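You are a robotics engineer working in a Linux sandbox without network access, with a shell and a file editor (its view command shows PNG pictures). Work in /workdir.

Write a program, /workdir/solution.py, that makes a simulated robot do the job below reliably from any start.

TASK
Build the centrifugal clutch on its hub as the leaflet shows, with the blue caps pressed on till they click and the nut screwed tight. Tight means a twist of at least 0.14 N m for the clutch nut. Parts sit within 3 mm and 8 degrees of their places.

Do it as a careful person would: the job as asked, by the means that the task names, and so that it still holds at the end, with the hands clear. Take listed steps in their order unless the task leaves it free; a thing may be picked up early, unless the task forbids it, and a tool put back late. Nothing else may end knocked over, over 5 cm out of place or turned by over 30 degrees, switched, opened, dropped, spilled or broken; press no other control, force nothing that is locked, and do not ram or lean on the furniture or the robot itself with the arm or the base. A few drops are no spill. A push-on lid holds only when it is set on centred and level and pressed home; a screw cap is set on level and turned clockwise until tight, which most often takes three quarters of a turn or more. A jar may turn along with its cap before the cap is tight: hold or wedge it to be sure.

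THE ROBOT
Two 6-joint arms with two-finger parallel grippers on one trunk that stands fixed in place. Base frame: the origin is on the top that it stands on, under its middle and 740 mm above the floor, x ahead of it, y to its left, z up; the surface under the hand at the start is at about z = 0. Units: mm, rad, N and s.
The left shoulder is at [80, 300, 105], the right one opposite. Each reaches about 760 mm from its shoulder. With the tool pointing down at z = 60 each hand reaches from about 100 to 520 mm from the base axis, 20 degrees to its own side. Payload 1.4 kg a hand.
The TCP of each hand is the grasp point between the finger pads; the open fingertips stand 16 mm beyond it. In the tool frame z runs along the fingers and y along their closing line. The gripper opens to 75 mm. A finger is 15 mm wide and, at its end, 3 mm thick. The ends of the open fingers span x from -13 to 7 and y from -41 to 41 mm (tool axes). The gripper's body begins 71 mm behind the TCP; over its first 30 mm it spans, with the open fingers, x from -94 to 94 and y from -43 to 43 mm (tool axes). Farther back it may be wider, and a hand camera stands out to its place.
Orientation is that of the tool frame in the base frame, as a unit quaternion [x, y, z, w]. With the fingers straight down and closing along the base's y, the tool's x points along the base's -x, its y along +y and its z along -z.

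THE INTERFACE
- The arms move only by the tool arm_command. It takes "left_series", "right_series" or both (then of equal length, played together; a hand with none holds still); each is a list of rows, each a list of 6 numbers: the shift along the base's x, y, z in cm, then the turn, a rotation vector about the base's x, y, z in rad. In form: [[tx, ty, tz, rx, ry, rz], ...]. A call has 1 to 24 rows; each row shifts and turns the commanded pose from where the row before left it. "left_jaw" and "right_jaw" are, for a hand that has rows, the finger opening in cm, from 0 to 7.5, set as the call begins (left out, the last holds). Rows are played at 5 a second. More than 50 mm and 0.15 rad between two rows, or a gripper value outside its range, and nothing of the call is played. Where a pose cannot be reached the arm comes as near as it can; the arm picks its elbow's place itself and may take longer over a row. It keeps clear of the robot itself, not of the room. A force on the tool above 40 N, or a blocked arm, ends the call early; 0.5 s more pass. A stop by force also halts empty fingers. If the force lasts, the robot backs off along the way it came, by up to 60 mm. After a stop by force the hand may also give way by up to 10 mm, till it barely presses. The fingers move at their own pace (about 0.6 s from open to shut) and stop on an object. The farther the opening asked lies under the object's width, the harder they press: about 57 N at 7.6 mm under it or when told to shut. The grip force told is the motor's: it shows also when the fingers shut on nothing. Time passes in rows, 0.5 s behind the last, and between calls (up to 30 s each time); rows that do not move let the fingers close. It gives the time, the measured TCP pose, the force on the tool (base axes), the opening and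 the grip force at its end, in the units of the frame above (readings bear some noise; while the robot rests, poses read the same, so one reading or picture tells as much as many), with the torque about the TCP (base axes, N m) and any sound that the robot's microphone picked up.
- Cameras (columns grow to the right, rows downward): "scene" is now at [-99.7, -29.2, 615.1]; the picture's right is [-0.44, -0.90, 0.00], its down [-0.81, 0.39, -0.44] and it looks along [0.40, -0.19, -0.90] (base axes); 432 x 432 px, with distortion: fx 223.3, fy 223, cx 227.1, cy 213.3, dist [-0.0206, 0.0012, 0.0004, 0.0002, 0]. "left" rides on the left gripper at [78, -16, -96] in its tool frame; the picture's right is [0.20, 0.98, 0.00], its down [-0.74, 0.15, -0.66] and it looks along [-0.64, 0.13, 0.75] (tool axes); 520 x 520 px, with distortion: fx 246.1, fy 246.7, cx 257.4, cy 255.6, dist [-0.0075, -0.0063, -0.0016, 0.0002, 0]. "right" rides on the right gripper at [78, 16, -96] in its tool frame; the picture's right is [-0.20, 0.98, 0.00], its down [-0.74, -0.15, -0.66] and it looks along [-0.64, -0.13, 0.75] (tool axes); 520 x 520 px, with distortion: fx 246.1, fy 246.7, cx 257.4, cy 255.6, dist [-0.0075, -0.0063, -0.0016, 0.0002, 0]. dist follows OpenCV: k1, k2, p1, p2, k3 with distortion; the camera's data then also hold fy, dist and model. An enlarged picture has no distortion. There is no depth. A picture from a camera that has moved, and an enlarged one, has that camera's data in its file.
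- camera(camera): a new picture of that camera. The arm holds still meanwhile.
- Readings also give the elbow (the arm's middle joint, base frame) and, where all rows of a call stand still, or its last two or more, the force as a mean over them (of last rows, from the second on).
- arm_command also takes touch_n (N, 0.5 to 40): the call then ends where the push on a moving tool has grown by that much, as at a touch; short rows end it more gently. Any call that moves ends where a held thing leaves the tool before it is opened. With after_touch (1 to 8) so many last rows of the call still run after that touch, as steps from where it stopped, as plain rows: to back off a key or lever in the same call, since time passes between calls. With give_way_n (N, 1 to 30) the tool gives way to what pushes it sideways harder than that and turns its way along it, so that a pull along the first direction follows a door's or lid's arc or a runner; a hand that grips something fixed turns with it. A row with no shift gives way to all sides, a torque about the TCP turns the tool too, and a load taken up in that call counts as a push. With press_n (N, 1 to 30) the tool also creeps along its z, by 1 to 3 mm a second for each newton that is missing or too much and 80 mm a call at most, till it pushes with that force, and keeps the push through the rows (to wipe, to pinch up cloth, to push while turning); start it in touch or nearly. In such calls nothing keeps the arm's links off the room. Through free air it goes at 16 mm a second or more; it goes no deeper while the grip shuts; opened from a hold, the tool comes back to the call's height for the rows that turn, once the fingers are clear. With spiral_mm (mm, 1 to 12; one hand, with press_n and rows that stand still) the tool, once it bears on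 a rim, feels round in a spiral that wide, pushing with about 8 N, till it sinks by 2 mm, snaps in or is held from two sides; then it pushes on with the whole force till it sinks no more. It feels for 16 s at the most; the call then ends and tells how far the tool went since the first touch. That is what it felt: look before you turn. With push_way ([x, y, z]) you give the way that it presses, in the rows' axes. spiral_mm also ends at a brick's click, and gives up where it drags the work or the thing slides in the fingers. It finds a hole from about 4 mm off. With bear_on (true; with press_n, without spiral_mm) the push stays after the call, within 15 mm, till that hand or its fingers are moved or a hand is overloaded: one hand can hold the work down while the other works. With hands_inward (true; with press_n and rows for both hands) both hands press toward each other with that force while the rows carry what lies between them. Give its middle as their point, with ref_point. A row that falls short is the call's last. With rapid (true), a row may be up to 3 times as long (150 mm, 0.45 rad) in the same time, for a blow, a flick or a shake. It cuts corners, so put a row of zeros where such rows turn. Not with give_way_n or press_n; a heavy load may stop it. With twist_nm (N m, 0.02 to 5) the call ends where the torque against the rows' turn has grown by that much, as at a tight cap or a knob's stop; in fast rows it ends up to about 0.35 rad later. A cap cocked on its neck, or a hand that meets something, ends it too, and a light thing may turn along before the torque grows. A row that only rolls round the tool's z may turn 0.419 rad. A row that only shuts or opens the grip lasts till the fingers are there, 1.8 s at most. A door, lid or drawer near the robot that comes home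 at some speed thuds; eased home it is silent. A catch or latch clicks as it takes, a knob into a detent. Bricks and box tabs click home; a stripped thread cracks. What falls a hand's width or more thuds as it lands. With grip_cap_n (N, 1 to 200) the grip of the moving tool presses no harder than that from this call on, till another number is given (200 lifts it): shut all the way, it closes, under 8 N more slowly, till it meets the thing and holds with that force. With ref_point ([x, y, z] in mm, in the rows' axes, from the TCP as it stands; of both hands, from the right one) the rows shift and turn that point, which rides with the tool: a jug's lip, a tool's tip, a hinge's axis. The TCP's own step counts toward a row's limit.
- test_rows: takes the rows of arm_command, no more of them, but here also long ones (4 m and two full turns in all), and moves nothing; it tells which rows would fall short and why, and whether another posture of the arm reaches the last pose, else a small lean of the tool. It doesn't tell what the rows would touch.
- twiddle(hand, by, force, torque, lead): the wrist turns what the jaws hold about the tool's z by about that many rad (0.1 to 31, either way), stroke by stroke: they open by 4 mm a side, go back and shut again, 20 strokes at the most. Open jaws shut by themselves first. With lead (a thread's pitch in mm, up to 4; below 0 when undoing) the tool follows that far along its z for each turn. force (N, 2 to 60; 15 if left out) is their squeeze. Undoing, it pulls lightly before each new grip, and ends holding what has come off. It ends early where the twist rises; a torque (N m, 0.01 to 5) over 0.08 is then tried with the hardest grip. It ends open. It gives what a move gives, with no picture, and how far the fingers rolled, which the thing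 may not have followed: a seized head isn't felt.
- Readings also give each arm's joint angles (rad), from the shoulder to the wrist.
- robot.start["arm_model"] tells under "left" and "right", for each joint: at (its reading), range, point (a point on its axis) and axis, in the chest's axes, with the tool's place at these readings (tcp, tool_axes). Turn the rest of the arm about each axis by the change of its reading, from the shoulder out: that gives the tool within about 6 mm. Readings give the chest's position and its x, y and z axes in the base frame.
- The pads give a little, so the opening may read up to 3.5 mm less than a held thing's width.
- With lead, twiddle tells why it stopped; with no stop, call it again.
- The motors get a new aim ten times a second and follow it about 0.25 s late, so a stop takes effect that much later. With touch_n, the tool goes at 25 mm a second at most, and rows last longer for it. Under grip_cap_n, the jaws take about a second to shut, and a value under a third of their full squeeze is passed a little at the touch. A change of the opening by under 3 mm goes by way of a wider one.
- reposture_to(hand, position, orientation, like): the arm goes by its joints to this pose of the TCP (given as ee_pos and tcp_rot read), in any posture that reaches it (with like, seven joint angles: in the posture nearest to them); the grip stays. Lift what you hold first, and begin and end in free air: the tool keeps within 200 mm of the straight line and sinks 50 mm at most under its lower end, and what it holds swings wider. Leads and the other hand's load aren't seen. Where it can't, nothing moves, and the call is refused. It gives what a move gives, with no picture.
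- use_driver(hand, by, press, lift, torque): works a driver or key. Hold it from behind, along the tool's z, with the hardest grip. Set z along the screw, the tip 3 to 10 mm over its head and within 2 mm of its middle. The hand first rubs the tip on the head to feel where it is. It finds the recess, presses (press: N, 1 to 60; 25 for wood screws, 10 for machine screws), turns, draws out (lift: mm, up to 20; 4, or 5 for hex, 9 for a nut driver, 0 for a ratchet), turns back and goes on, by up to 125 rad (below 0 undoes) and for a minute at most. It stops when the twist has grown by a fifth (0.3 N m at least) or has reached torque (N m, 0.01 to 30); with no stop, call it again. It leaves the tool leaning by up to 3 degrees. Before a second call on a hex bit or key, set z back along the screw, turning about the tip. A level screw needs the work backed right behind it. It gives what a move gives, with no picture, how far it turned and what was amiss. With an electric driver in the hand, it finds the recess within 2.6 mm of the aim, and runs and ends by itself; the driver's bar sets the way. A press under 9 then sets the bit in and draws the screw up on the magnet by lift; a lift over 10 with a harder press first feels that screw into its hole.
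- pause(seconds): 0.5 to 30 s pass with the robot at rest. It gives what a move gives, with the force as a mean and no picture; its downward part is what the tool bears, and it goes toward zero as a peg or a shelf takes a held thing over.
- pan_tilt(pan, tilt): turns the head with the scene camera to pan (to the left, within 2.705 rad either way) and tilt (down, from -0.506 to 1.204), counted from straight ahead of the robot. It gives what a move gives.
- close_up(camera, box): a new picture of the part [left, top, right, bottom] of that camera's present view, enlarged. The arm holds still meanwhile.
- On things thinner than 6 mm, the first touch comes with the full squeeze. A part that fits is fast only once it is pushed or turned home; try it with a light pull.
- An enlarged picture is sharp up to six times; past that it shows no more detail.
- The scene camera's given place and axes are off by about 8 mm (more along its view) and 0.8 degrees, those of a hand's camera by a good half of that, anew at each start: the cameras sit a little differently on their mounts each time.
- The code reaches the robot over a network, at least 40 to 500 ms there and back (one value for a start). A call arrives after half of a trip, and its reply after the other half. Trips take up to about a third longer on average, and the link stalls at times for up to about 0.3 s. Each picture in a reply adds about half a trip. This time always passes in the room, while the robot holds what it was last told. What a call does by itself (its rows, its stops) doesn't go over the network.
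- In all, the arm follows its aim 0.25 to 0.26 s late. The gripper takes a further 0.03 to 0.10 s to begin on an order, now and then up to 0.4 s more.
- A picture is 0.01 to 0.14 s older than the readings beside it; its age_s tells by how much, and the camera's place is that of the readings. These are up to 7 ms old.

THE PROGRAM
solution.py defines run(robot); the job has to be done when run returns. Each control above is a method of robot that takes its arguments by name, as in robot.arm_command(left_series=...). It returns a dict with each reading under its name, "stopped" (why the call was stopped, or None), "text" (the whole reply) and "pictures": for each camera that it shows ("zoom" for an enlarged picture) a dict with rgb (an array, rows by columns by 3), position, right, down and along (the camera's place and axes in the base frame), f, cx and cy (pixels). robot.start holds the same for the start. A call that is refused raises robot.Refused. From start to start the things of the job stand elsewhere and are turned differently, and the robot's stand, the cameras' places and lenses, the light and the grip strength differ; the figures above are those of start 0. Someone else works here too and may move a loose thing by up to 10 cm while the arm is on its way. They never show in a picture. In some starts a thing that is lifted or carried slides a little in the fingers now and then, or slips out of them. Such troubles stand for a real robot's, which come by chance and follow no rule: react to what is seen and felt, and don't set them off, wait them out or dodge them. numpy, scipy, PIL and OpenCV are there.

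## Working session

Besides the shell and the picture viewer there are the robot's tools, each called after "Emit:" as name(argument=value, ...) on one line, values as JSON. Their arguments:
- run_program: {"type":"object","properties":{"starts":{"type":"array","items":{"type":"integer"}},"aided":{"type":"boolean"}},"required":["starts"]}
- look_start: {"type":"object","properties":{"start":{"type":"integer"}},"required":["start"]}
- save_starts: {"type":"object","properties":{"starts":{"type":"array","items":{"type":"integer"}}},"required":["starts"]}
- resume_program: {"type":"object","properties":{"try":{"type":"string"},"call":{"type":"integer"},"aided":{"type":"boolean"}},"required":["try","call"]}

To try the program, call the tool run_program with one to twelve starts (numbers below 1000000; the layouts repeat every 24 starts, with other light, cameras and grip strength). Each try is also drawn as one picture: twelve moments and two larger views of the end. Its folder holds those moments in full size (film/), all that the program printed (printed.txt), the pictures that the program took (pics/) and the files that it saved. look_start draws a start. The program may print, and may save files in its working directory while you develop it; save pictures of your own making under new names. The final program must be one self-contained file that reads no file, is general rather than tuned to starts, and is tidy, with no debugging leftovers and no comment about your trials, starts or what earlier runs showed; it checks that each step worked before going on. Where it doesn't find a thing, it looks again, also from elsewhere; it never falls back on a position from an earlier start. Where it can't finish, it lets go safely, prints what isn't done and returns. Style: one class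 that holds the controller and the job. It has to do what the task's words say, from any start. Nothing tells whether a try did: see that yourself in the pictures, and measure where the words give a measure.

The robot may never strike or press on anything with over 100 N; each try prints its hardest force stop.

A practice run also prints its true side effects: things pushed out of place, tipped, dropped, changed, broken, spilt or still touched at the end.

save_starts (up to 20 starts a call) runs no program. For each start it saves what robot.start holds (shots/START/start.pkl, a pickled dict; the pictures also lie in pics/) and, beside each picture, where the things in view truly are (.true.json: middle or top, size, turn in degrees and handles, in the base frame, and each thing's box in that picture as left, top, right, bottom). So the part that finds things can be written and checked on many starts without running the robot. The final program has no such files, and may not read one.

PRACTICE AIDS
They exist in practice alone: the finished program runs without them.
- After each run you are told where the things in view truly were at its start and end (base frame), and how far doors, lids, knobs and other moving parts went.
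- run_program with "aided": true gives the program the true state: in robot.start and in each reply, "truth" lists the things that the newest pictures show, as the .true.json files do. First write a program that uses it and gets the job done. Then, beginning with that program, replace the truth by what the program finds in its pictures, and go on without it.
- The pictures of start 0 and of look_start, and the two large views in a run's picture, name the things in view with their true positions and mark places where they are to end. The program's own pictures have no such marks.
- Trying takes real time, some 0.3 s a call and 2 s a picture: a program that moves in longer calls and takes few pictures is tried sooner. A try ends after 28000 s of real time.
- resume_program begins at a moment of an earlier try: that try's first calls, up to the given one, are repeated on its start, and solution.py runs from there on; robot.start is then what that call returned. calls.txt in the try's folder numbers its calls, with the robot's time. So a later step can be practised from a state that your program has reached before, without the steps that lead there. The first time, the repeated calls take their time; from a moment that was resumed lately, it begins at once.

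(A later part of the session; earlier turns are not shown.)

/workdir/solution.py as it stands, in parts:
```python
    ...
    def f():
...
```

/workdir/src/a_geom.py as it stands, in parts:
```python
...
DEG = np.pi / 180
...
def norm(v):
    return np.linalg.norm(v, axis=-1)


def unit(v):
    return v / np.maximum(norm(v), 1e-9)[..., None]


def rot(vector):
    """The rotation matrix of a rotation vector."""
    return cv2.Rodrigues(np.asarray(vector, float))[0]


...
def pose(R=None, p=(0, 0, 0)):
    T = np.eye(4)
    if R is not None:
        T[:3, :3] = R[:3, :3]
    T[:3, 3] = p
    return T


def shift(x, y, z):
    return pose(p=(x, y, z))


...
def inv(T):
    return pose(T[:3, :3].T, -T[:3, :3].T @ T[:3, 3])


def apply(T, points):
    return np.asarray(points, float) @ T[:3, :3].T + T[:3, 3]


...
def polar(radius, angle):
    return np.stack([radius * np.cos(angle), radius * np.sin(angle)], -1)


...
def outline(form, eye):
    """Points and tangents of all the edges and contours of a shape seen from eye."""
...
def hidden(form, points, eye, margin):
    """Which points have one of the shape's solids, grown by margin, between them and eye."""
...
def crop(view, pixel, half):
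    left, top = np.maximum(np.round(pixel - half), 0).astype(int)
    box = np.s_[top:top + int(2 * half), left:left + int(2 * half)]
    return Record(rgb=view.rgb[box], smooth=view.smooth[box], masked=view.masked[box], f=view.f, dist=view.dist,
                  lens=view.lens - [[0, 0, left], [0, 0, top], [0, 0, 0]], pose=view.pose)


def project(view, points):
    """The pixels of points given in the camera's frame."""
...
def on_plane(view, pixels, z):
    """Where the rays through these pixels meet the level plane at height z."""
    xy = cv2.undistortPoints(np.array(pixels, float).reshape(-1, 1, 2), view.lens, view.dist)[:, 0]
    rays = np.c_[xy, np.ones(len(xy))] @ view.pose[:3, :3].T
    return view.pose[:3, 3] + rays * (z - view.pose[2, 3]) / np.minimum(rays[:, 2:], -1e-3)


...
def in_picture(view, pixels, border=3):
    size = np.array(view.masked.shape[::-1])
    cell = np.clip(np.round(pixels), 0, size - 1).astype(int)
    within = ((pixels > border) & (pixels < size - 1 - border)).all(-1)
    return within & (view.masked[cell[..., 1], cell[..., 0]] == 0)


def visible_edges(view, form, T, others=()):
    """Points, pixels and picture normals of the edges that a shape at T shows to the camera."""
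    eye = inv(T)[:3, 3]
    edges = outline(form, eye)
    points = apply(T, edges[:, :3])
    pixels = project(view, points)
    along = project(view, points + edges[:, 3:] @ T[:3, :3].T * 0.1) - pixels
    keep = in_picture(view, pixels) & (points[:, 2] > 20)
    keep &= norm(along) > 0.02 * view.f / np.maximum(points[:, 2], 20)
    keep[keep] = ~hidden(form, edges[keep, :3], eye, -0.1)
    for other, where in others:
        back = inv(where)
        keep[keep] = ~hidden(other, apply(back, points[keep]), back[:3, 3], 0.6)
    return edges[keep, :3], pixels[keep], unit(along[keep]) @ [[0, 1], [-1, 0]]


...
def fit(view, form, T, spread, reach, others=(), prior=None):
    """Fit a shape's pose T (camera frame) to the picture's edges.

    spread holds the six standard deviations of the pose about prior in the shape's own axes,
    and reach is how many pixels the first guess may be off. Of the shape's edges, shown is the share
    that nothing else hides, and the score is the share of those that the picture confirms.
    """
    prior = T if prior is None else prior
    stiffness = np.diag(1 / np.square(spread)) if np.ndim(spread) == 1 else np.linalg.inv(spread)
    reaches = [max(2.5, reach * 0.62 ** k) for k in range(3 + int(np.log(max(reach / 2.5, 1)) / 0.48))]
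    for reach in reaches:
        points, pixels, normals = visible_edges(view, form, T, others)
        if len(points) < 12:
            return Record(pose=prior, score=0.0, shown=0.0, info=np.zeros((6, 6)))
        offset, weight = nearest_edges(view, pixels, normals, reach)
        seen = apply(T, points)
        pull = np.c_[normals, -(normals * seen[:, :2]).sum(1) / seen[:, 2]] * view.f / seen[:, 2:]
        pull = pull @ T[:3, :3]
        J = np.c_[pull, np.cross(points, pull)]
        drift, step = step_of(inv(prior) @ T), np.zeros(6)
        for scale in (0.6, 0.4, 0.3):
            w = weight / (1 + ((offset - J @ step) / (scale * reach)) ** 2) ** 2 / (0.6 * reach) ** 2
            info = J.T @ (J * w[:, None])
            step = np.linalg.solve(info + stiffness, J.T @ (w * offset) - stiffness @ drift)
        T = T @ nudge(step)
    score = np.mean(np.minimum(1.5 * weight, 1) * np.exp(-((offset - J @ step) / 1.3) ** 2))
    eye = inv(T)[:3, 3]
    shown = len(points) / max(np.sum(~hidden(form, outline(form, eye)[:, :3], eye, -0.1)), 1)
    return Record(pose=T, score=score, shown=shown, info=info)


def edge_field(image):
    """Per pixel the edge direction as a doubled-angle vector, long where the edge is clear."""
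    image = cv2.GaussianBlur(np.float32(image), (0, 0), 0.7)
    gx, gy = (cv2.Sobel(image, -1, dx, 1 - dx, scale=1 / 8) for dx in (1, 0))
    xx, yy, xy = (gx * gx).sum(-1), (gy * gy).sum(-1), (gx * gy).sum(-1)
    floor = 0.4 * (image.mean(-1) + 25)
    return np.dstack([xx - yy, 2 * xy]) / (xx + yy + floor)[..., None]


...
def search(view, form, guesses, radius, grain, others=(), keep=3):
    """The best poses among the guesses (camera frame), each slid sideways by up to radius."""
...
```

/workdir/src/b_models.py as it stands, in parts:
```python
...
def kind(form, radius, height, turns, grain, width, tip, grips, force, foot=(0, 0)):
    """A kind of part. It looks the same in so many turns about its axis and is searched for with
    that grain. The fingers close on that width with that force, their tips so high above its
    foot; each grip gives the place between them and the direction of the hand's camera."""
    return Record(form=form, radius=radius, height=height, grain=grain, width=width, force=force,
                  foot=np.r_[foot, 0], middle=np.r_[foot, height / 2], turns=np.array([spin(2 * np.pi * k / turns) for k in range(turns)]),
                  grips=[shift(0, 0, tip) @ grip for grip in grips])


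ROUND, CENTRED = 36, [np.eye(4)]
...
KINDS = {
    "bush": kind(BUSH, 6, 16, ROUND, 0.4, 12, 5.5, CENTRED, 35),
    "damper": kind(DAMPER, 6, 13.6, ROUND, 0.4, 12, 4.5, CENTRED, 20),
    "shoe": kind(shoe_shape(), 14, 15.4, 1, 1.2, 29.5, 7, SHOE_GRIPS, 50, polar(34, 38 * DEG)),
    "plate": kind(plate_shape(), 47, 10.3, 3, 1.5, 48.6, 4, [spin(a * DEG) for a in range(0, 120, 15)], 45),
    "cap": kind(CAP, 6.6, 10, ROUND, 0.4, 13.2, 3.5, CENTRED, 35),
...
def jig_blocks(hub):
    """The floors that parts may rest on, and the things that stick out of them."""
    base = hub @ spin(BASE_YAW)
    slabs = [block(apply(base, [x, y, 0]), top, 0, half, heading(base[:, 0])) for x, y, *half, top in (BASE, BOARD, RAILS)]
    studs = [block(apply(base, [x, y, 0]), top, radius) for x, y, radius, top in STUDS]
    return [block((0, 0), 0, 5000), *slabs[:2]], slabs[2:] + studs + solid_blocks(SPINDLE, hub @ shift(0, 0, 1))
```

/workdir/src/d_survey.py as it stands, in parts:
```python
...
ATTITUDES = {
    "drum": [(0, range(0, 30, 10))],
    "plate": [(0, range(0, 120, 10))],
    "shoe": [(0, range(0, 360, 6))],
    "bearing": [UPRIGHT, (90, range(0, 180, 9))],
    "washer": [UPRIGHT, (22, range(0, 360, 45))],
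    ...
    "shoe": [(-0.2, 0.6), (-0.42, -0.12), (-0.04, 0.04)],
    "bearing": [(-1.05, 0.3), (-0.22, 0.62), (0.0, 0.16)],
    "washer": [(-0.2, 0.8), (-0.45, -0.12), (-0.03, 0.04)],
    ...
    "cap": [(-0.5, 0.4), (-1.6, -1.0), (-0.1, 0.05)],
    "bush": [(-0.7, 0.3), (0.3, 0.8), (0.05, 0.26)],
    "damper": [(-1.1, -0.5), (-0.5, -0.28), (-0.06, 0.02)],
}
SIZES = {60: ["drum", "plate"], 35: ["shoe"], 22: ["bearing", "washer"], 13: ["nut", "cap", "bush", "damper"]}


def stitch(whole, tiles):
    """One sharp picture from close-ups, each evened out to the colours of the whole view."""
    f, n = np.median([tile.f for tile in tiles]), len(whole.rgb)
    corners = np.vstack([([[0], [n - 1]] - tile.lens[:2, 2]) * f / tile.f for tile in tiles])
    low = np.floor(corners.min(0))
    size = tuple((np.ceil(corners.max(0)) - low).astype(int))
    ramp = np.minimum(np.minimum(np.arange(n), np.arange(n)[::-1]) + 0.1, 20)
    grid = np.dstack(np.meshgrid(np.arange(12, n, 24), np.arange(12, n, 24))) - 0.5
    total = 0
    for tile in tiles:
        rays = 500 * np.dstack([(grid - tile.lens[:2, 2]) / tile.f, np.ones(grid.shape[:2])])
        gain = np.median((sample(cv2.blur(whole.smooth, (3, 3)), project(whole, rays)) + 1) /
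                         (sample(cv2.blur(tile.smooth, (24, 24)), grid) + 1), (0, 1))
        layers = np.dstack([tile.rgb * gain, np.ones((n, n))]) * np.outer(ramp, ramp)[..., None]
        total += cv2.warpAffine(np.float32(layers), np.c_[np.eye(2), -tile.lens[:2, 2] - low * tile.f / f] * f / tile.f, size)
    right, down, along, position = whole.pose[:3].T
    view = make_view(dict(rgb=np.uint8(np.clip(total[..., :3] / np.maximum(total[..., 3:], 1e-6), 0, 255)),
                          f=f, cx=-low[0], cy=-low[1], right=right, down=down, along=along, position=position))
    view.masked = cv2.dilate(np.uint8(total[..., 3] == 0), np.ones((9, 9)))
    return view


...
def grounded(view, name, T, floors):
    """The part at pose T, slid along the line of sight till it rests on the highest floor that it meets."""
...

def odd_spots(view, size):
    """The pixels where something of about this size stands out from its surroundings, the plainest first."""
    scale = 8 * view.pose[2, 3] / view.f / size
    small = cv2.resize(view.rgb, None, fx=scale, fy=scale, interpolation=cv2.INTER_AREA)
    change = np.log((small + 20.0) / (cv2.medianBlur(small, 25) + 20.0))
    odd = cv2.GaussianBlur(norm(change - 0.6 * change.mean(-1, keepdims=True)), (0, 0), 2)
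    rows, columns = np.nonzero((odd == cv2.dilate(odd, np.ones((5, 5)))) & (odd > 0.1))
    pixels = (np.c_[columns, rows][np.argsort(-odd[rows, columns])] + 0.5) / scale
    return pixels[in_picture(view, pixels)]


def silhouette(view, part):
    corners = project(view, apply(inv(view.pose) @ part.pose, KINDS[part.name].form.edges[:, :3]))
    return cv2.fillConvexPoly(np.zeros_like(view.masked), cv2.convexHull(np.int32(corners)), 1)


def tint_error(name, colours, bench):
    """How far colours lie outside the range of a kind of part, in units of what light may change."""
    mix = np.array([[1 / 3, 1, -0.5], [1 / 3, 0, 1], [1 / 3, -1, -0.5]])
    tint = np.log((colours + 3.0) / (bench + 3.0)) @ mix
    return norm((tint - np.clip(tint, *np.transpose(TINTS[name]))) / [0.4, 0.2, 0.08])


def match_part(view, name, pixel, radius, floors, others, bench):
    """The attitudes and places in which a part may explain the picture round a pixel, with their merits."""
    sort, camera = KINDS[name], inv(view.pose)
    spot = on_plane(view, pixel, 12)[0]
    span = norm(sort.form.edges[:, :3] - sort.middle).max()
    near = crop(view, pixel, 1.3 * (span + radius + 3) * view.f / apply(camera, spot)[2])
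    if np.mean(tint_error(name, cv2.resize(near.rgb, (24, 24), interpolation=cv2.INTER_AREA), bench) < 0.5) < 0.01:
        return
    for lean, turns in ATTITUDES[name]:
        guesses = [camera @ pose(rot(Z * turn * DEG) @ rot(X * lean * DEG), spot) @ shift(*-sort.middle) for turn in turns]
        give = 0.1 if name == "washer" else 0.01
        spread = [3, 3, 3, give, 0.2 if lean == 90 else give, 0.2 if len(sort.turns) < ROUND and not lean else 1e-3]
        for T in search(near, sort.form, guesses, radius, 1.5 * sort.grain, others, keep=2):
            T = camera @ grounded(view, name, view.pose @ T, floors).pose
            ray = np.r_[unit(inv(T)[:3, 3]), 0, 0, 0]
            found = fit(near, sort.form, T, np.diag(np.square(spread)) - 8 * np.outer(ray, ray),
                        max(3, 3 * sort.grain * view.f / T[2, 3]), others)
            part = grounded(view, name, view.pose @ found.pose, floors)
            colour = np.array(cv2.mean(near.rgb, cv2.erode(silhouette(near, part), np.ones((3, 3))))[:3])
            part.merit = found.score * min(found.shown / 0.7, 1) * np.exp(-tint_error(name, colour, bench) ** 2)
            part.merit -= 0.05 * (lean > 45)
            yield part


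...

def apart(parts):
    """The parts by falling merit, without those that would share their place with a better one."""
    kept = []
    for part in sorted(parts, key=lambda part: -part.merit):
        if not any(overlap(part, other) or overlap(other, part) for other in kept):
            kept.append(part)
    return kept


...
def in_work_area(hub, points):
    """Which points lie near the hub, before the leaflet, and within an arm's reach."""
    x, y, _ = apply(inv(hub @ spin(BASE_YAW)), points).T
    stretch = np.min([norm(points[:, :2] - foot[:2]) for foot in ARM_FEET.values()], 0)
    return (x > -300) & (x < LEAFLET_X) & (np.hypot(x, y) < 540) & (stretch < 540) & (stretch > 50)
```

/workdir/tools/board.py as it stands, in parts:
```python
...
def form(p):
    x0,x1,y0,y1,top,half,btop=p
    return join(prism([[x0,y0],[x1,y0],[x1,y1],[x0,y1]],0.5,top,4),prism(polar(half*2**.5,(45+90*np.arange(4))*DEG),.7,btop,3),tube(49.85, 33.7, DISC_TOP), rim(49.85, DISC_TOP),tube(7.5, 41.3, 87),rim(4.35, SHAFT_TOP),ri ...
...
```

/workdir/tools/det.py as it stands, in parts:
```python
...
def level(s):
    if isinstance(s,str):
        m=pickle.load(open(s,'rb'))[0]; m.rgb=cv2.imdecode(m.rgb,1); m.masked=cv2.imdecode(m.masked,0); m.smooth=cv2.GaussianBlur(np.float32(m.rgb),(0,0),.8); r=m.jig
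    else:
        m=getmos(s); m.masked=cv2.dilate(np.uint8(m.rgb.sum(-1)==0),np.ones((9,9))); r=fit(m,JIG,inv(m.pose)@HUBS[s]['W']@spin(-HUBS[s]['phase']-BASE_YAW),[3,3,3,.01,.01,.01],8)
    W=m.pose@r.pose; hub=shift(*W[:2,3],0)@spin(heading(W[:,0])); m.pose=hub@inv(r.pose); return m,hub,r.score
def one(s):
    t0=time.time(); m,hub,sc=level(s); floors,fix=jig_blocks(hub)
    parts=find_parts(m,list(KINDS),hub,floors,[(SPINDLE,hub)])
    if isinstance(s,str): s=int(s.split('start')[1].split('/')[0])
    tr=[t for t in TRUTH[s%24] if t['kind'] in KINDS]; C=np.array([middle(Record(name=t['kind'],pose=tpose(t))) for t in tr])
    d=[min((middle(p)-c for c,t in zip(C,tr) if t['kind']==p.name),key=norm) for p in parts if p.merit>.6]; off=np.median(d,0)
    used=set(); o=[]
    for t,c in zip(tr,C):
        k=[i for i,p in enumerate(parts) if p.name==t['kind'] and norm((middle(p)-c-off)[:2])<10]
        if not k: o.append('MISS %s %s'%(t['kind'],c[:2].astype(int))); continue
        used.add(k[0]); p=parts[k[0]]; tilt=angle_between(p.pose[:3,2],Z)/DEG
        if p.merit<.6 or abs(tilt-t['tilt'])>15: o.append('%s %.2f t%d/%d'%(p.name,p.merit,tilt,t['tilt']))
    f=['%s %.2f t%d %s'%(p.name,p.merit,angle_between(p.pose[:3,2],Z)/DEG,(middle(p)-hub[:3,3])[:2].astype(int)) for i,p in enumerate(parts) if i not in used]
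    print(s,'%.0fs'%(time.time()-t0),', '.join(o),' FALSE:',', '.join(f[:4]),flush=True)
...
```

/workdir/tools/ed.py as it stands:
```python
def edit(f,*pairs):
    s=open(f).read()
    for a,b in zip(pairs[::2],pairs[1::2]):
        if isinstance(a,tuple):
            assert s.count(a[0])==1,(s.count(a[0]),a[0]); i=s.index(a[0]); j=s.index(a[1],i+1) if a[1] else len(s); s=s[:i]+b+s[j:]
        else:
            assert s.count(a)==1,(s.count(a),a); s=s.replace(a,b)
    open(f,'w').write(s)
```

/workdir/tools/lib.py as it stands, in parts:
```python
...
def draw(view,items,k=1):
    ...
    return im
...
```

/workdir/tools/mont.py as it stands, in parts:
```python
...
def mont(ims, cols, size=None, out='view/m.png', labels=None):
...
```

View /workdir/view/m.png

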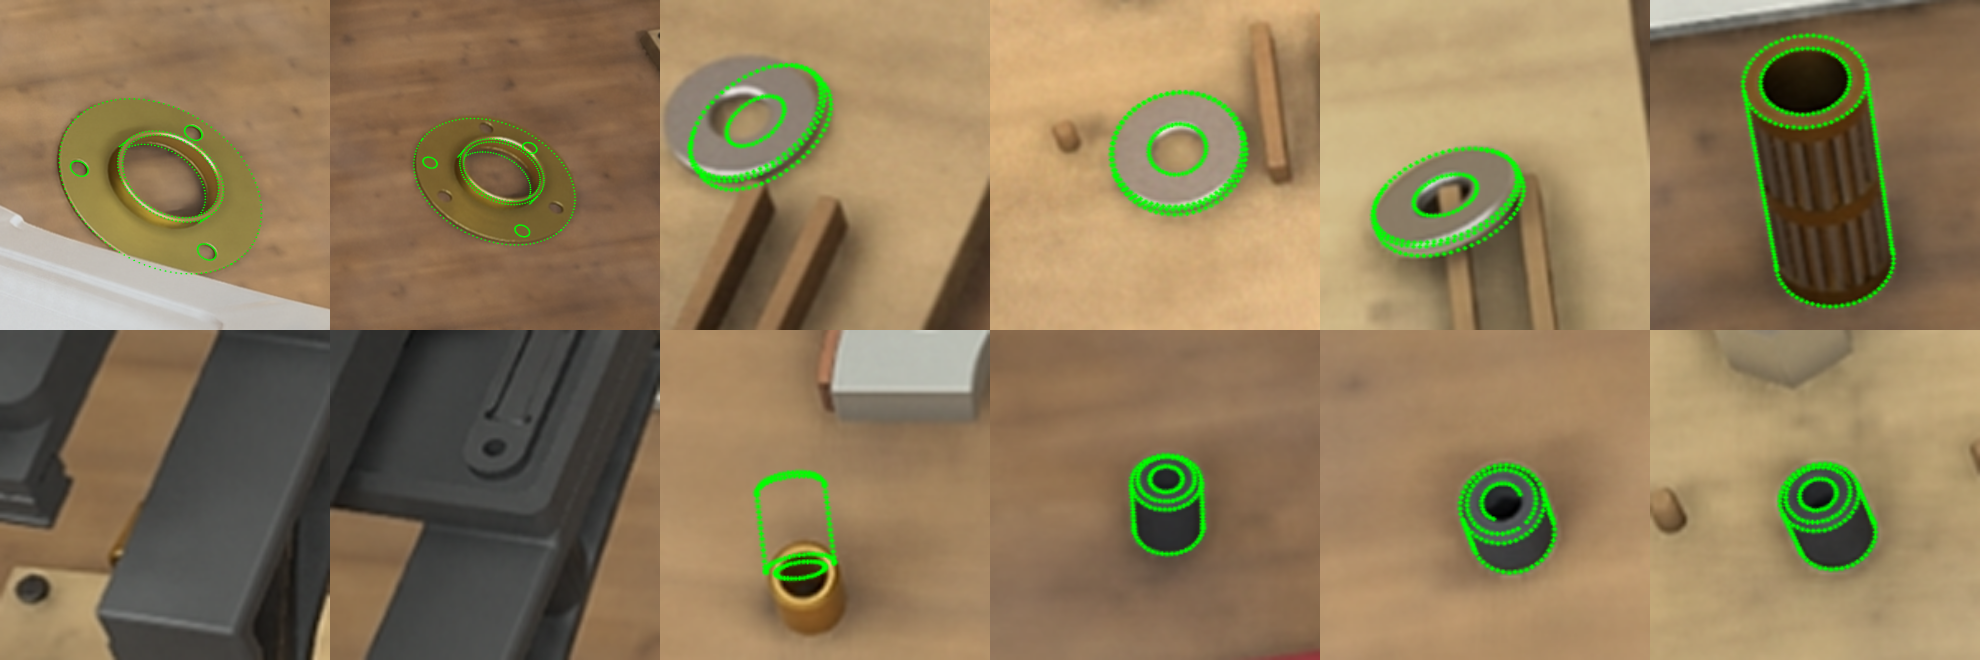

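```bash
cd /workdir && python3 - <<'EOF'
import sys; sys.path.insert(0,'tools')
from ed import edit
edit('src/a_geom.py',
('    score = np.mean(np.minimum(1.5','def edge_field'),'''    eye = inv(T)[:3, 3]
    confirmed = np.minimum(1.5 * weight, 1) * np.exp(-((offset - J @ step) / 1.3) ** 2)
    outward = normals * np.sign(((pixels - pixels.mean(0)) * normals).sum(1, keepdims=True))
    facing = np.exp(10 * outward @ polar(1, np.arange(12) * np.pi / 6).T)
    return Record(pose=T, score=confirmed.mean(), weak_side=np.sort(confirmed @ facing / facing.sum(0))[:6].mean(),
                  shown=len(points) / max(np.sum(~hidden(form, outline(form, eye)[:, :3], eye, -0.1)), 1), info=info)


''','score=0.0, shown=0.0,','score=0.0, weak_side=0.0, shown=0.0,',
'''that nothing else hides, and the score is the share of those that the picture confirms.''',
'''that nothing else hides, and the score is the share of those that the picture confirms;
    weak_side is the same for the worse half of the directions that they face.''')
edit('src/d_survey.py',
('SIZES = {','\n\ndef stitch'),'',
('def odd_spots','def silhouette'),'',
('def match_part','def apart'),'''def likely_spots(view, name, bench):
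    """The pixels where something of a part's size and colour stands out from its surroundings."""
    scale = 8 * view.pose[2, 3] / view.f / KINDS[name].span
    small = cv2.resize(view.rgb, None, fx=scale, fy=scale, interpolation=cv2.INTER_AREA)
    change = np.log((small + 20.0) / (cv2.medianBlur(small, 41) + 20.0))
    odd = np.clip(norm(change - 0.6 * change.mean(-1, keepdims=True)) / 0.1 - 0.4, 0, 1)
    likeness = cv2.GaussianBlur(odd * np.exp(-tint_error(name, small, bench) ** 2), (0, 0), 4)
    rows, columns = np.nonzero((likeness == cv2.dilate(likeness, np.ones((7, 7)))) & (likeness > 0.2))
    return (np.c_[columns, rows] + 0.5) / scale


def match_part(view, name, pixel, floors, others, bench):
    """The attitudes and places in which a part may explain the picture round a pixel, with their merits."""
    sort, camera = KINDS[name], inv(view.pose)
    spot = on_plane(view, pixel, 12)[0]
    near = crop(view, pixel, (2.4 * sort.span + 4) * view.f / apply(camera, spot)[2])
    for lean, turns in ATTITUDES[name]:
        guesses = [camera @ pose(rot(Z * turn * DEG) @ rot(X * lean * DEG), spot) @ shift(*-sort.middle) for turn in turns]
        give = 0.1 if name == "washer" else 0.01
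        spread = [3, 3, 3, give, 0.2 if lean == 90 else give, 0.2 if len(sort.turns) < ROUND and not lean else 1e-3]
        for T in search(near, sort.form, guesses, 0.9 * sort.span, 1.5 * sort.grain, others, keep=2 + 3 * (sort.span > 30)):
            T = camera @ grounded(view, name, view.pose @ T, floors).pose
            ray = np.r_[unit(inv(T)[:3, 3]), 0, 0, 0]
            found = fit(near, sort.form, T, np.diag(np.square(spread)) - 8 * np.outer(ray, ray),
                        max(3, 3 * sort.grain * view.f / T[2, 3]), others)
            part = grounded(view, name, view.pose @ found.pose, floors)
            colour = np.array(cv2.mean(near.rgb, cv2.erode(silhouette(near, part), np.ones((3, 3))))[:3])
            part.merit = (found.score + found.weak_side) / 2 * min(found.shown / 0.7, 1)
            part.merit *= np.exp(-tint_error(name, colour, bench) ** 2)
            part.found = found
            yield part


def find_parts(view, names, hub, floors, built):
    """What looks like these kinds of parts round the hub."""
    bench = np.median(view.rgb[view.masked == 0][::50], 0)
    others = [(form, inv(view.pose) @ T) for form, T in built]
    parts = []
    for name in names:
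        pixels = likely_spots(view, name, bench)
        for pixel in pixels[in_picture(view, pixels) & in_work_area(hub, on_plane(view, pixels, 10))] if len(pixels) else ():
            parts += [part for part in match_part(view, name, pixel, floors, others, bench) if part.merit > 0.3]
    return apart(parts)


''')
edit('src/b_models.py','''    return Record(form=form, radius=radius,''','''    centre = np.r_[foot, height / 2]
    return Record(form=form, radius=radius,''','''middle=np.r_[foot, height / 2], turns''','''middle=centre, span=norm(form.edges[:, :3] - centre).max(),
                  turns''')
edit('tools/det.py','cv2.dilate(np.uint8(m.rgb.sum(-1)==0),np.ones((9,9)))','cv2.dilate(cv2.erode(np.uint8(m.rgb.sum(-1)==0),np.ones((21,21))),np.ones((29,29)))',
"'%s %.2f t%d/%d'%(p.name,p.merit,tilt","'%s %.2f(%.2f %.2f) t%d/%d'%(p.name,p.merit,p.found.score,p.found.weak_side,tilt",
"'%s %.2f t%d %s'%(p.name,p.merit,","'%s %.2f(%.2f %.2f) t%d %s'%(p.name,p.merit,p.found.score,p.found.weak_side,",'f[:4]','f[:2]',"'MISS %s %s'%(t['kind'],c[:2].astype(int))","'-%s%d,%d'%(t['kind'],*c[:2])")
EOF
time python3 tools/det.py
```

```text
1 19s drum 0.50(0.57 0.44) t0/0  FALSE: damper 0.50(0.62 0.39) t89 [ 195 -459], damper 0.45(0.55 0.35) t90 [  93 -537]
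0 19s -shoe165,-340, -plate129,-520, washer 0.55(0.60 0.50) t24/27  FALSE: bush 0.50(0.67 0.48) t89 [  15 -133], damper 0.49(0.55 0.42) t90 [  81 -388]
3 15s washer 0.41(0.54 0.27) t1/0, -cap430,354, -nut486,437, -damper139,530, -damper123,383  FALSE: bush 0.60(0.67 0.53) t0 [ 22 427], damper 0.49(0.55 0.42) t90 [ 93 355]
2 18s -shoe395,-184, -plate174,-496, -drum359,-447  FALSE: bush 0.57(0.75 0.63) t90 [184  72], damper 0.48(0.52 0.43) t89 [ 175 -355]
6 18s -shoe468,-190, -drum390,-397  FALSE: bush 0.60(0.72 0.58) t90 [175 117], damper 0.48(0.55 0.42) t89 [  89 -390]
5 21s -shoe442,20, bush 0.51(0.61 0.41) t0/0, -bearing224,62, -drum370,-339, -cap360,353, bush 0.54(0.64 0.45) t0/0  FALSE: bush 0.72(0.78 0.65) t89 [-81  93], damper 0.50(0.61 0.40) t90 [185 426]
7 20s -shoe445,-37, -drum532,-397  FALSE: bush 0.58(0.79 0.48) t89 [158 208], damper 0.44(0.47 0.41) t90 [103 500]
8 21s   FALSE: damper 0.49(0.54 0.45) t89 [110 507], damper 0.46(0.58 0.34) t89 [182 469]
10 17s -shoe459,-140, -shoe421,-345, -drum356,-524  FALSE: damper 0.62(0.66 0.58) t89 [  51 -426], bearing 0.55(0.71 0.39) t90 [ 43 154]
9 20s -shoe444,-28, -cap510,323, damper 0.55(0.60 0.49) t90/90  FALSE: damper 0.48(0.58 0.45) t90 [112 468], damper 0.47(0.57 0.37) t90 [198 318]
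12 17s -shoe448,137, -shoe501,-181, -drum374,-333  FALSE: damper 0.49(0.53 0.46) t89 [-241  306], damper 0.48(0.58 0.38) t90 [ 183 -456]
11 20s -bush396,385, -shoe447,70, -bush453,372  FALSE: bush 0.61(0.70 0.61) t90 [151 123], damper 0.52(0.62 0.43) t90 [182 309]
14 17s -shoe413,273, -cap139,391, -bush323,716, -damper215,689, -bush119,581  FALSE: damper 0.48(0.53 0.44) t90 [162 211], damper 0.42(0.46 0.38) t90 [176 186]
13 22s -shoe434,-103, -drum434,-425, bush 0.54(0.62 0.46) t0/0, bush 0.57(0.64 0.51) t0/0  FALSE: damper 0.48(0.55 0.41) t89 [  99 -441], damper 0.47(0.51 0.42) t89 [120 514]
15 21s -shoe477,-118, -drum497,-327, -cap397,356  FALSE: damper 0.52(0.58 0.45) t90 [ 105 -483], damper 0.51(0.60 0.42) t90 [  80 -477]
16 18s -shoe470,27, -drum453,-476, bush 0.57(0.65 0.50) t0/0, bush 0.56(0.64 0.48) t0/0  FALSE: damper 0.56(0.68 0.45) t90 [ 194 -250], damper 0.49(0.60 0.39) t90 [  90 -338]
18 19s -bush209,578, -cap449,442, bush 0.57(0.65 0.49) t0/0, -cap504,440  FALSE: bush 0.54(0.68 0.48) t90 [151   2], damper 0.44(0.48 0.40) t90 [112 365]
17 20s -shoe195,-457, plate 0.57(0.66 0.47) t0/0  FALSE: damper 0.51(0.57 0.44) t90 [-241 -242], bearing 0.49(0.72 0.26) t90 [ 52 154]
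20 21s -shoe439,169, -bearing154,172, -drum419,-356  FALSE: bush 0.71(0.80 0.63) t89 [-152  205], damper 0.49(0.59 0.39) t90 [197 418]
19 22s shoe 0.40(0.52 0.29) t0/0, bush 0.51(0.59 0.43) t0/0, -drum207,-409, bush 0.50(0.58 0.41) t0/0, bush 0.58(0.63 0.53) t0/0, damper 0.53(0.67 0.41) t90/90  FALSE: damper 0.58(0.62 0.54) t89 [ -71 -395], damper 0.53(0.57 0.49) t89 [116 451]
21 18s -shoe421,-195, -plate125,-454, -drum320,-449  FALSE: bush 0.71(0.81 0.63) t89 [117 393], damper 0.55(0.66 0.45) t90 [ 174 -238]
22 18s -shoe464,-41, -drum447,-447  FALSE: damper 0.59(0.68 0.50) t90 [ 186 -241], damper 0.52(0.58 0.47) t89 [  80 -212]
46 15s -shoe464,-41, -plate287,-564  FALSE: bearing 0.46(0.48 0.45) t90 [ -28 -428], bearing 0.44(0.69 0.18) t90 [-92 155]
23 18s -shoe357,-337, -plate132,-459, -bearing283,240, drum 0.44(0.56 0.32) t0/0  FALSE: washer 0.60(0.63 0.57) t23 [-19 389], washer 0.58(0.63 0.54) t19 [-16 362]
47 14s -plate132,-459, -bearing283,240  FALSE: washer 0.56(0.59 0.52) t19 [-18 362], washer 0.54(0.57 0.51) t3 [-24 390]
27 14s bush 0.59(0.66 0.52) t0/0, -bush359,116, -damper123,383  FALSE: bush 0.51(0.60 0.42) t90 [ 22 426], damper 0.31(0.35 0.28) t0 [-204  122]
24 14s -shoe165,-340, washer 0.53(0.57 0.49) t21/27  FALSE: bearing 0.40(0.69 0.12) t90 [-93 154], bearing 0.40(0.61 0.19) t90 [ 41 154]
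real	4m15.721s
user	8m13.473s
sys	0m1.078s
```

```bash
cd /workdir && cat > tools/det3.py <<'EOF'
from det import *
ims=[]; R='runs/031_start%d/mos.pkl'
for s,name,xy,rel in [(5,'bush',(-81,93),1),(21,'bush',(117,393),1),(3,'bush',(22,427),1),(10,'damper',(51,-426),1),(22,'damper',(186,-241),1),(19,'damper',(-71,-395),1),(R%47,'bearing',(283,240),0),(R%46,'shoe',(464,-41),0),(11,'shoe',(447,70),0),(R%46,'plate',(287,-564),0),(R%27,'bush',(359,116),0),(9,'cap',(510,323),0)]:
    m,hub,sc=level(s); floors,fix=jig_blocks(hub); bench=np.median(m.rgb[m.masked==0][::50],0)
    px=project(m,apply(inv(m.pose),np.r_[xy,8]+rel*hub[:3,3]))
    P=likely_spots(m,name,bench); j=norm(P-px).argmin(); d=norm(P[j]-px)
    r=list(match_part(m,name,P[j] if d<25 else px,floors,[(SPINDLE,inv(m.pose)@hub)],bench)); p=max(r,key=lambda p:p.merit,default=None)
    c=crop(m,px,max(50,KINDS[name].span*3)); ims.append(cv2.resize(draw(c,[(KINDS[name].form,inv(m.pose)@p.pose)] if p else [],3),(330,330)))
    col=np.array(cv2.mean(m.rgb,silhouette(m,p))[:3]); tt=np.log((col+3)/(bench+3))
    print(s,name,'spot',len(P),d.round(),'%.2f %.2f %.2f %.2f'%(p.merit,p.found.score,p.found.weak_side,p.found.shown),'%.2f %.2f %.2f'%(tt.mean(),tt[0]-tt[2],tt[1]-tt[0]/2-tt[2]/2),hub[:2,3])
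mont(ims,6)
EOF
python3 tools/det3.py | cut -c1-150
```

```text
5 bush spot 20 6.0 0.72 0.78 0.65 0.89 -0.67 0.36 0.08 [295.67 -24.02]
21 bush spot 38 7.0 0.71 0.81 0.63 0.85 -0.73 0.40 0.08 [ 321.08 -122.76]
3 bush spot 49 3.0 0.60 0.67 0.53 1.00 -0.66 0.44 0.07 [304.29 169.75]
10 damper spot 123 4.0 0.62 0.66 0.58 1.00 -0.61 -0.34 0.00 [ 310.43 -136.96]
22 damper spot 126 4.0 0.59 0.68 0.50 1.00 -0.53 -0.43 0.01 [ 319.92 -128.43]
19 damper spot 142 9.0 0.58 0.62 0.54 1.00 -0.58 -0.39 -0.01 [313.78 -42.76]
runs/031_start47/mos.pkl bearing spot 56 58.0 0.67 0.73 0.67 1.00 0.16 -0.19 -0.02 [ 320.34 -140.35]
runs/031_start46/mos.pkl shoe spot 31 195.0 0.74 0.76 0.72 1.00 0.00 -0.28 -0.01 [ 308.05 -127.68]
11 shoe spot 26 148.0 0.74 0.76 0.71 1.00 -0.00 -0.30 0.01 [294.12  68.69]
runs/031_start46/mos.pkl plate spot 3 16.0 0.42 0.48 0.37 1.00 -0.22 0.37 0.19 [ 308.05 -127.68]
runs/031_start27/mos.pkl bush spot 54 167.0 0.00 0.44 0.12 0.88 -0.50 0.48 -0.55 [318.39 187.84]
9 cap spot 3 18.0 0.81 0.84 0.78 1.00 -0.15 -1.21 -0.06 [302.72  79.69]
```

View /workdir/view/m.png

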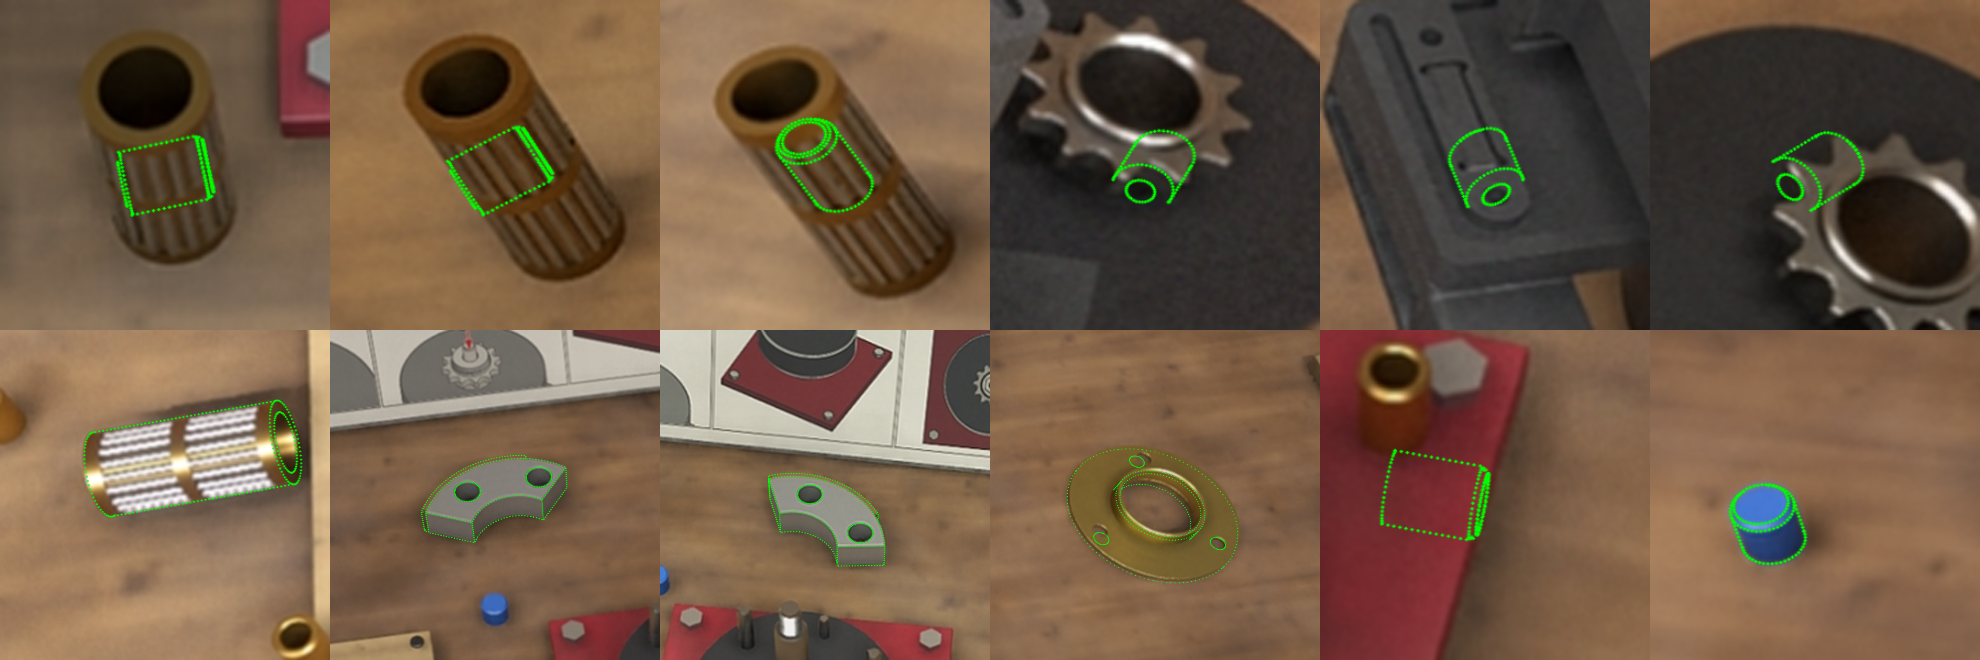

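```bash
cd /workdir && python3 - <<'EOF'
import sys; sys.path.insert(0,'tools')
from ed import edit
edit('src/a_geom.py',
('    confirmed = np.minimum(1.5','def edge_field'),'''    score = np.mean(np.minimum(1.5 * weight, 1) * np.exp(-((offset - J @ step) / 1.3) ** 2))
    shown = len(points) / max(np.sum(~hidden(form, outline(form, eye)[:, :3], eye, -0.1)), 1)
    return Record(pose=T, score=score, shown=shown, info=info)


''','score=0.0, weak_side=0.0, shown=0.0,','score=0.0, shown=0.0,',
'''confirms;
    weak_side is the same for the worse half of the directions that they face.''','confirms.')
edit('src/d_survey.py',
'"bush": [(-0.7, 0.3), (0.3, 0.8), (0.05, 0.26)]','"bush": [(-0.7, 0.3), (0.3, 1.0), (-0.15, 0.26)]',
'"bearing": [(-1.05, 0.3), (-0.22, 0.62), (0.0, 0.16)]','"bearing": [(-1.05, 0.4), (-0.25, 0.62), (-0.05, 0.16)]',
('def likely_spots','def apart'),'''def contrast(colours, ground):
    """From 0 to 1, how plainly colours differ from a ground; a mere shadow counts for little."""
    change = np.log((colours + 20.0) / (ground + 20.0))
    return np.clip(norm(change - 0.6 * change.mean(-1, keepdims=True)) / 0.08 - 0.4, 0, 1)


def likely_spots(view, name, bench):
    """Pixels that cover the places where something of a part's size and colour stands out."""
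    scale = 6 * view.pose[2, 3] / view.f / KINDS[name].span
    small = cv2.resize(view.rgb, None, fx=scale, fy=scale, interpolation=cv2.INTER_AREA)
    odd = contrast(small, cv2.medianBlur(small, 31) if KINDS[name].span < 30 else bench)
    likeness = cv2.GaussianBlur(odd * np.exp(-tint_error(name, small, bench) ** 2 / 2), (0, 0), 2.5)
    spots = []
    while likeness.max() > 0.22:
        spots.append(cv2.minMaxLoc(likeness)[3])
        cv2.circle(likeness, spots[-1], 6, 0, -1)
    return (np.reshape(spots, (-1, 2)) + 0.5) / scale


def match_part(view, name, pixel, floors, others, bench):
    """The attitudes and places in which a part may explain the picture round a pixel, with their merits."""
    sort, camera = KINDS[name], inv(view.pose)
    spot = on_plane(view, pixel, 12)[0]
    near = crop(view, pixel, (2.2 * sort.span + 4) * view.f / apply(camera, spot)[2])
    for lean, turns in ATTITUDES[name]:
        guesses = [camera @ pose(rot(Z * turn * DEG) @ rot(X * lean * DEG), spot) @ shift(*-sort.middle) for turn in turns]
        give = 0.1 if name == "washer" else 0.01
        spread = [3, 3, 3, give, 0.2 if lean == 90 else give, 0.2 if len(sort.turns) < ROUND and not lean else 1e-3]
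        for T in search(near, sort.form, guesses, sort.span, 1.5 * sort.grain, others, keep=2):
            T = camera @ grounded(view, name, view.pose @ T, floors).pose
            ray = np.r_[unit(inv(T)[:3, 3]), 0, 0, 0]
            found = fit(near, sort.form, T, np.diag(np.square(spread)) - 8 * np.outer(ray, ray),
                        max(3, 3 * sort.grain * view.f / T[2, 3]), others)
            if found.score > 0.35:
                part = grounded(view, name, view.pose @ found.pose, floors)
                inside = silhouette(near, part)
                colour = np.array(cv2.mean(near.rgb, cv2.erode(inside, np.ones((3, 3))))[:3])
                around = cv2.dilate(inside, np.ones((11, 11))) - cv2.dilate(inside, np.ones((5, 5)))
                part.merit = found.score * min(found.shown / 0.7, 1) * np.exp(-tint_error(name, colour, bench) ** 2)
                part.ring = cv2.mean(contrast(near.smooth, colour), around)[0]
                part.merit *= min(part.ring / 0.9, 1)
                part.found = found
                yield part


def find_parts(view, names, hub, floors, built):
    """What looks like these kinds of parts round the hub. Large ones come first and cover their place."""
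    bench = np.median(view.rgb[view.masked == 0][::50], 0)
    others = [(form, inv(view.pose) @ T) for form, T in built]
    parts = []
    for name in sorted(names, key=lambda name: -KINDS[name].span):
        for pixel in likely_spots(view, name, bench):
            if in_picture(view, pixel) and in_work_area(hub, on_plane(view, pixel, 10))[0]:
                for part in match_part(view, name, pixel, floors, others, bench):
                    parts += [part] * int(part.merit > 0.35)
                for part in apart(parts)[:0] + [p for p in parts if p.merit > 0.64 and not hasattr(p, "done")]:
                    part.done = True
                    view.masked |= silhouette(view, part)
    return apart(parts)


''')
s=open('tools/det.py').read().replace('p.found.weak_side','p.ring'); open('tools/det.py','w').write(s)
EOF
time python3 tools/det.py
```

```text
1 421s -drum411,-319  FALSE: damper 0.67(0.67 0.96) t90 [ 116 -412], damper 0.54(0.54 0.99) t90 [ 121 -394]
0 484s -plate129,-520  FALSE: bearing 0.60(0.61 0.89) t90 [-24 154], damper 0.52(0.52 0.90) t90 [-243 -244]
Still running in the background as job /tmp/bash_jobs.1000/97624a91b631 (pid 5399).
```

```bash
cd /workdir && kill -- -$(cat /tmp/bash_jobs.1000/97624a91b631/pid); python3 - <<'EOF'
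import sys; sys.path.insert(0,'tools')
from ed import edit
edit('src/d_survey.py',
('                for part in match_part(view, name, pixel, floors, others, bench):','    return apart(parts)'),'''                found = [part for part in match_part(view, name, pixel, floors, others, bench) if part.merit > 0.35]
                for part in apart(found):
                    parts.append(part)
                    if part.merit > 0.66:
                        view.masked |= silhouette(view, part)
''')
from det import *
m,hub,sc=level('runs/031_start24/mos.pkl'); floors,fix=jig_blocks(hub); bench=np.median(m.rgb[m.masked==0][::50],0)
im=m.rgb[...,::-1].copy(); rng=np.random.default_rng(1)
for name in KINDS:
    t0=time.time(); P=likely_spots(m,name,bench); P=P[in_picture(m,P)&in_work_area(hub,on_plane(m,P,10))]; t1=time.time(); list(match_part(m,name,P[0],floors,[(SPINDLE,inv(m.pose)@hub)],bench)); print(name,len(P),'%.2f %.2f'%(t1-t0,time.time()-t1))
    c=rng.integers(0,255,3).tolist()
    for p in P: cv2.putText(im,name[:2],(int(p[0])-8,int(p[1])+4),0,.5,c,2)
mont([im[:1150]],1,1500)
EOF
```

```text
bush 334 0.26 0.06
damper 328 0.40 0.05
shoe 150 0.02 0.25
plate 55 0.02 0.09
cap 10 0.08 0.08
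bearing 206 0.04 0.11
drum 15 0.01 0.07
washer 316 0.15 0.05
nut 397 0.21 0.06
```

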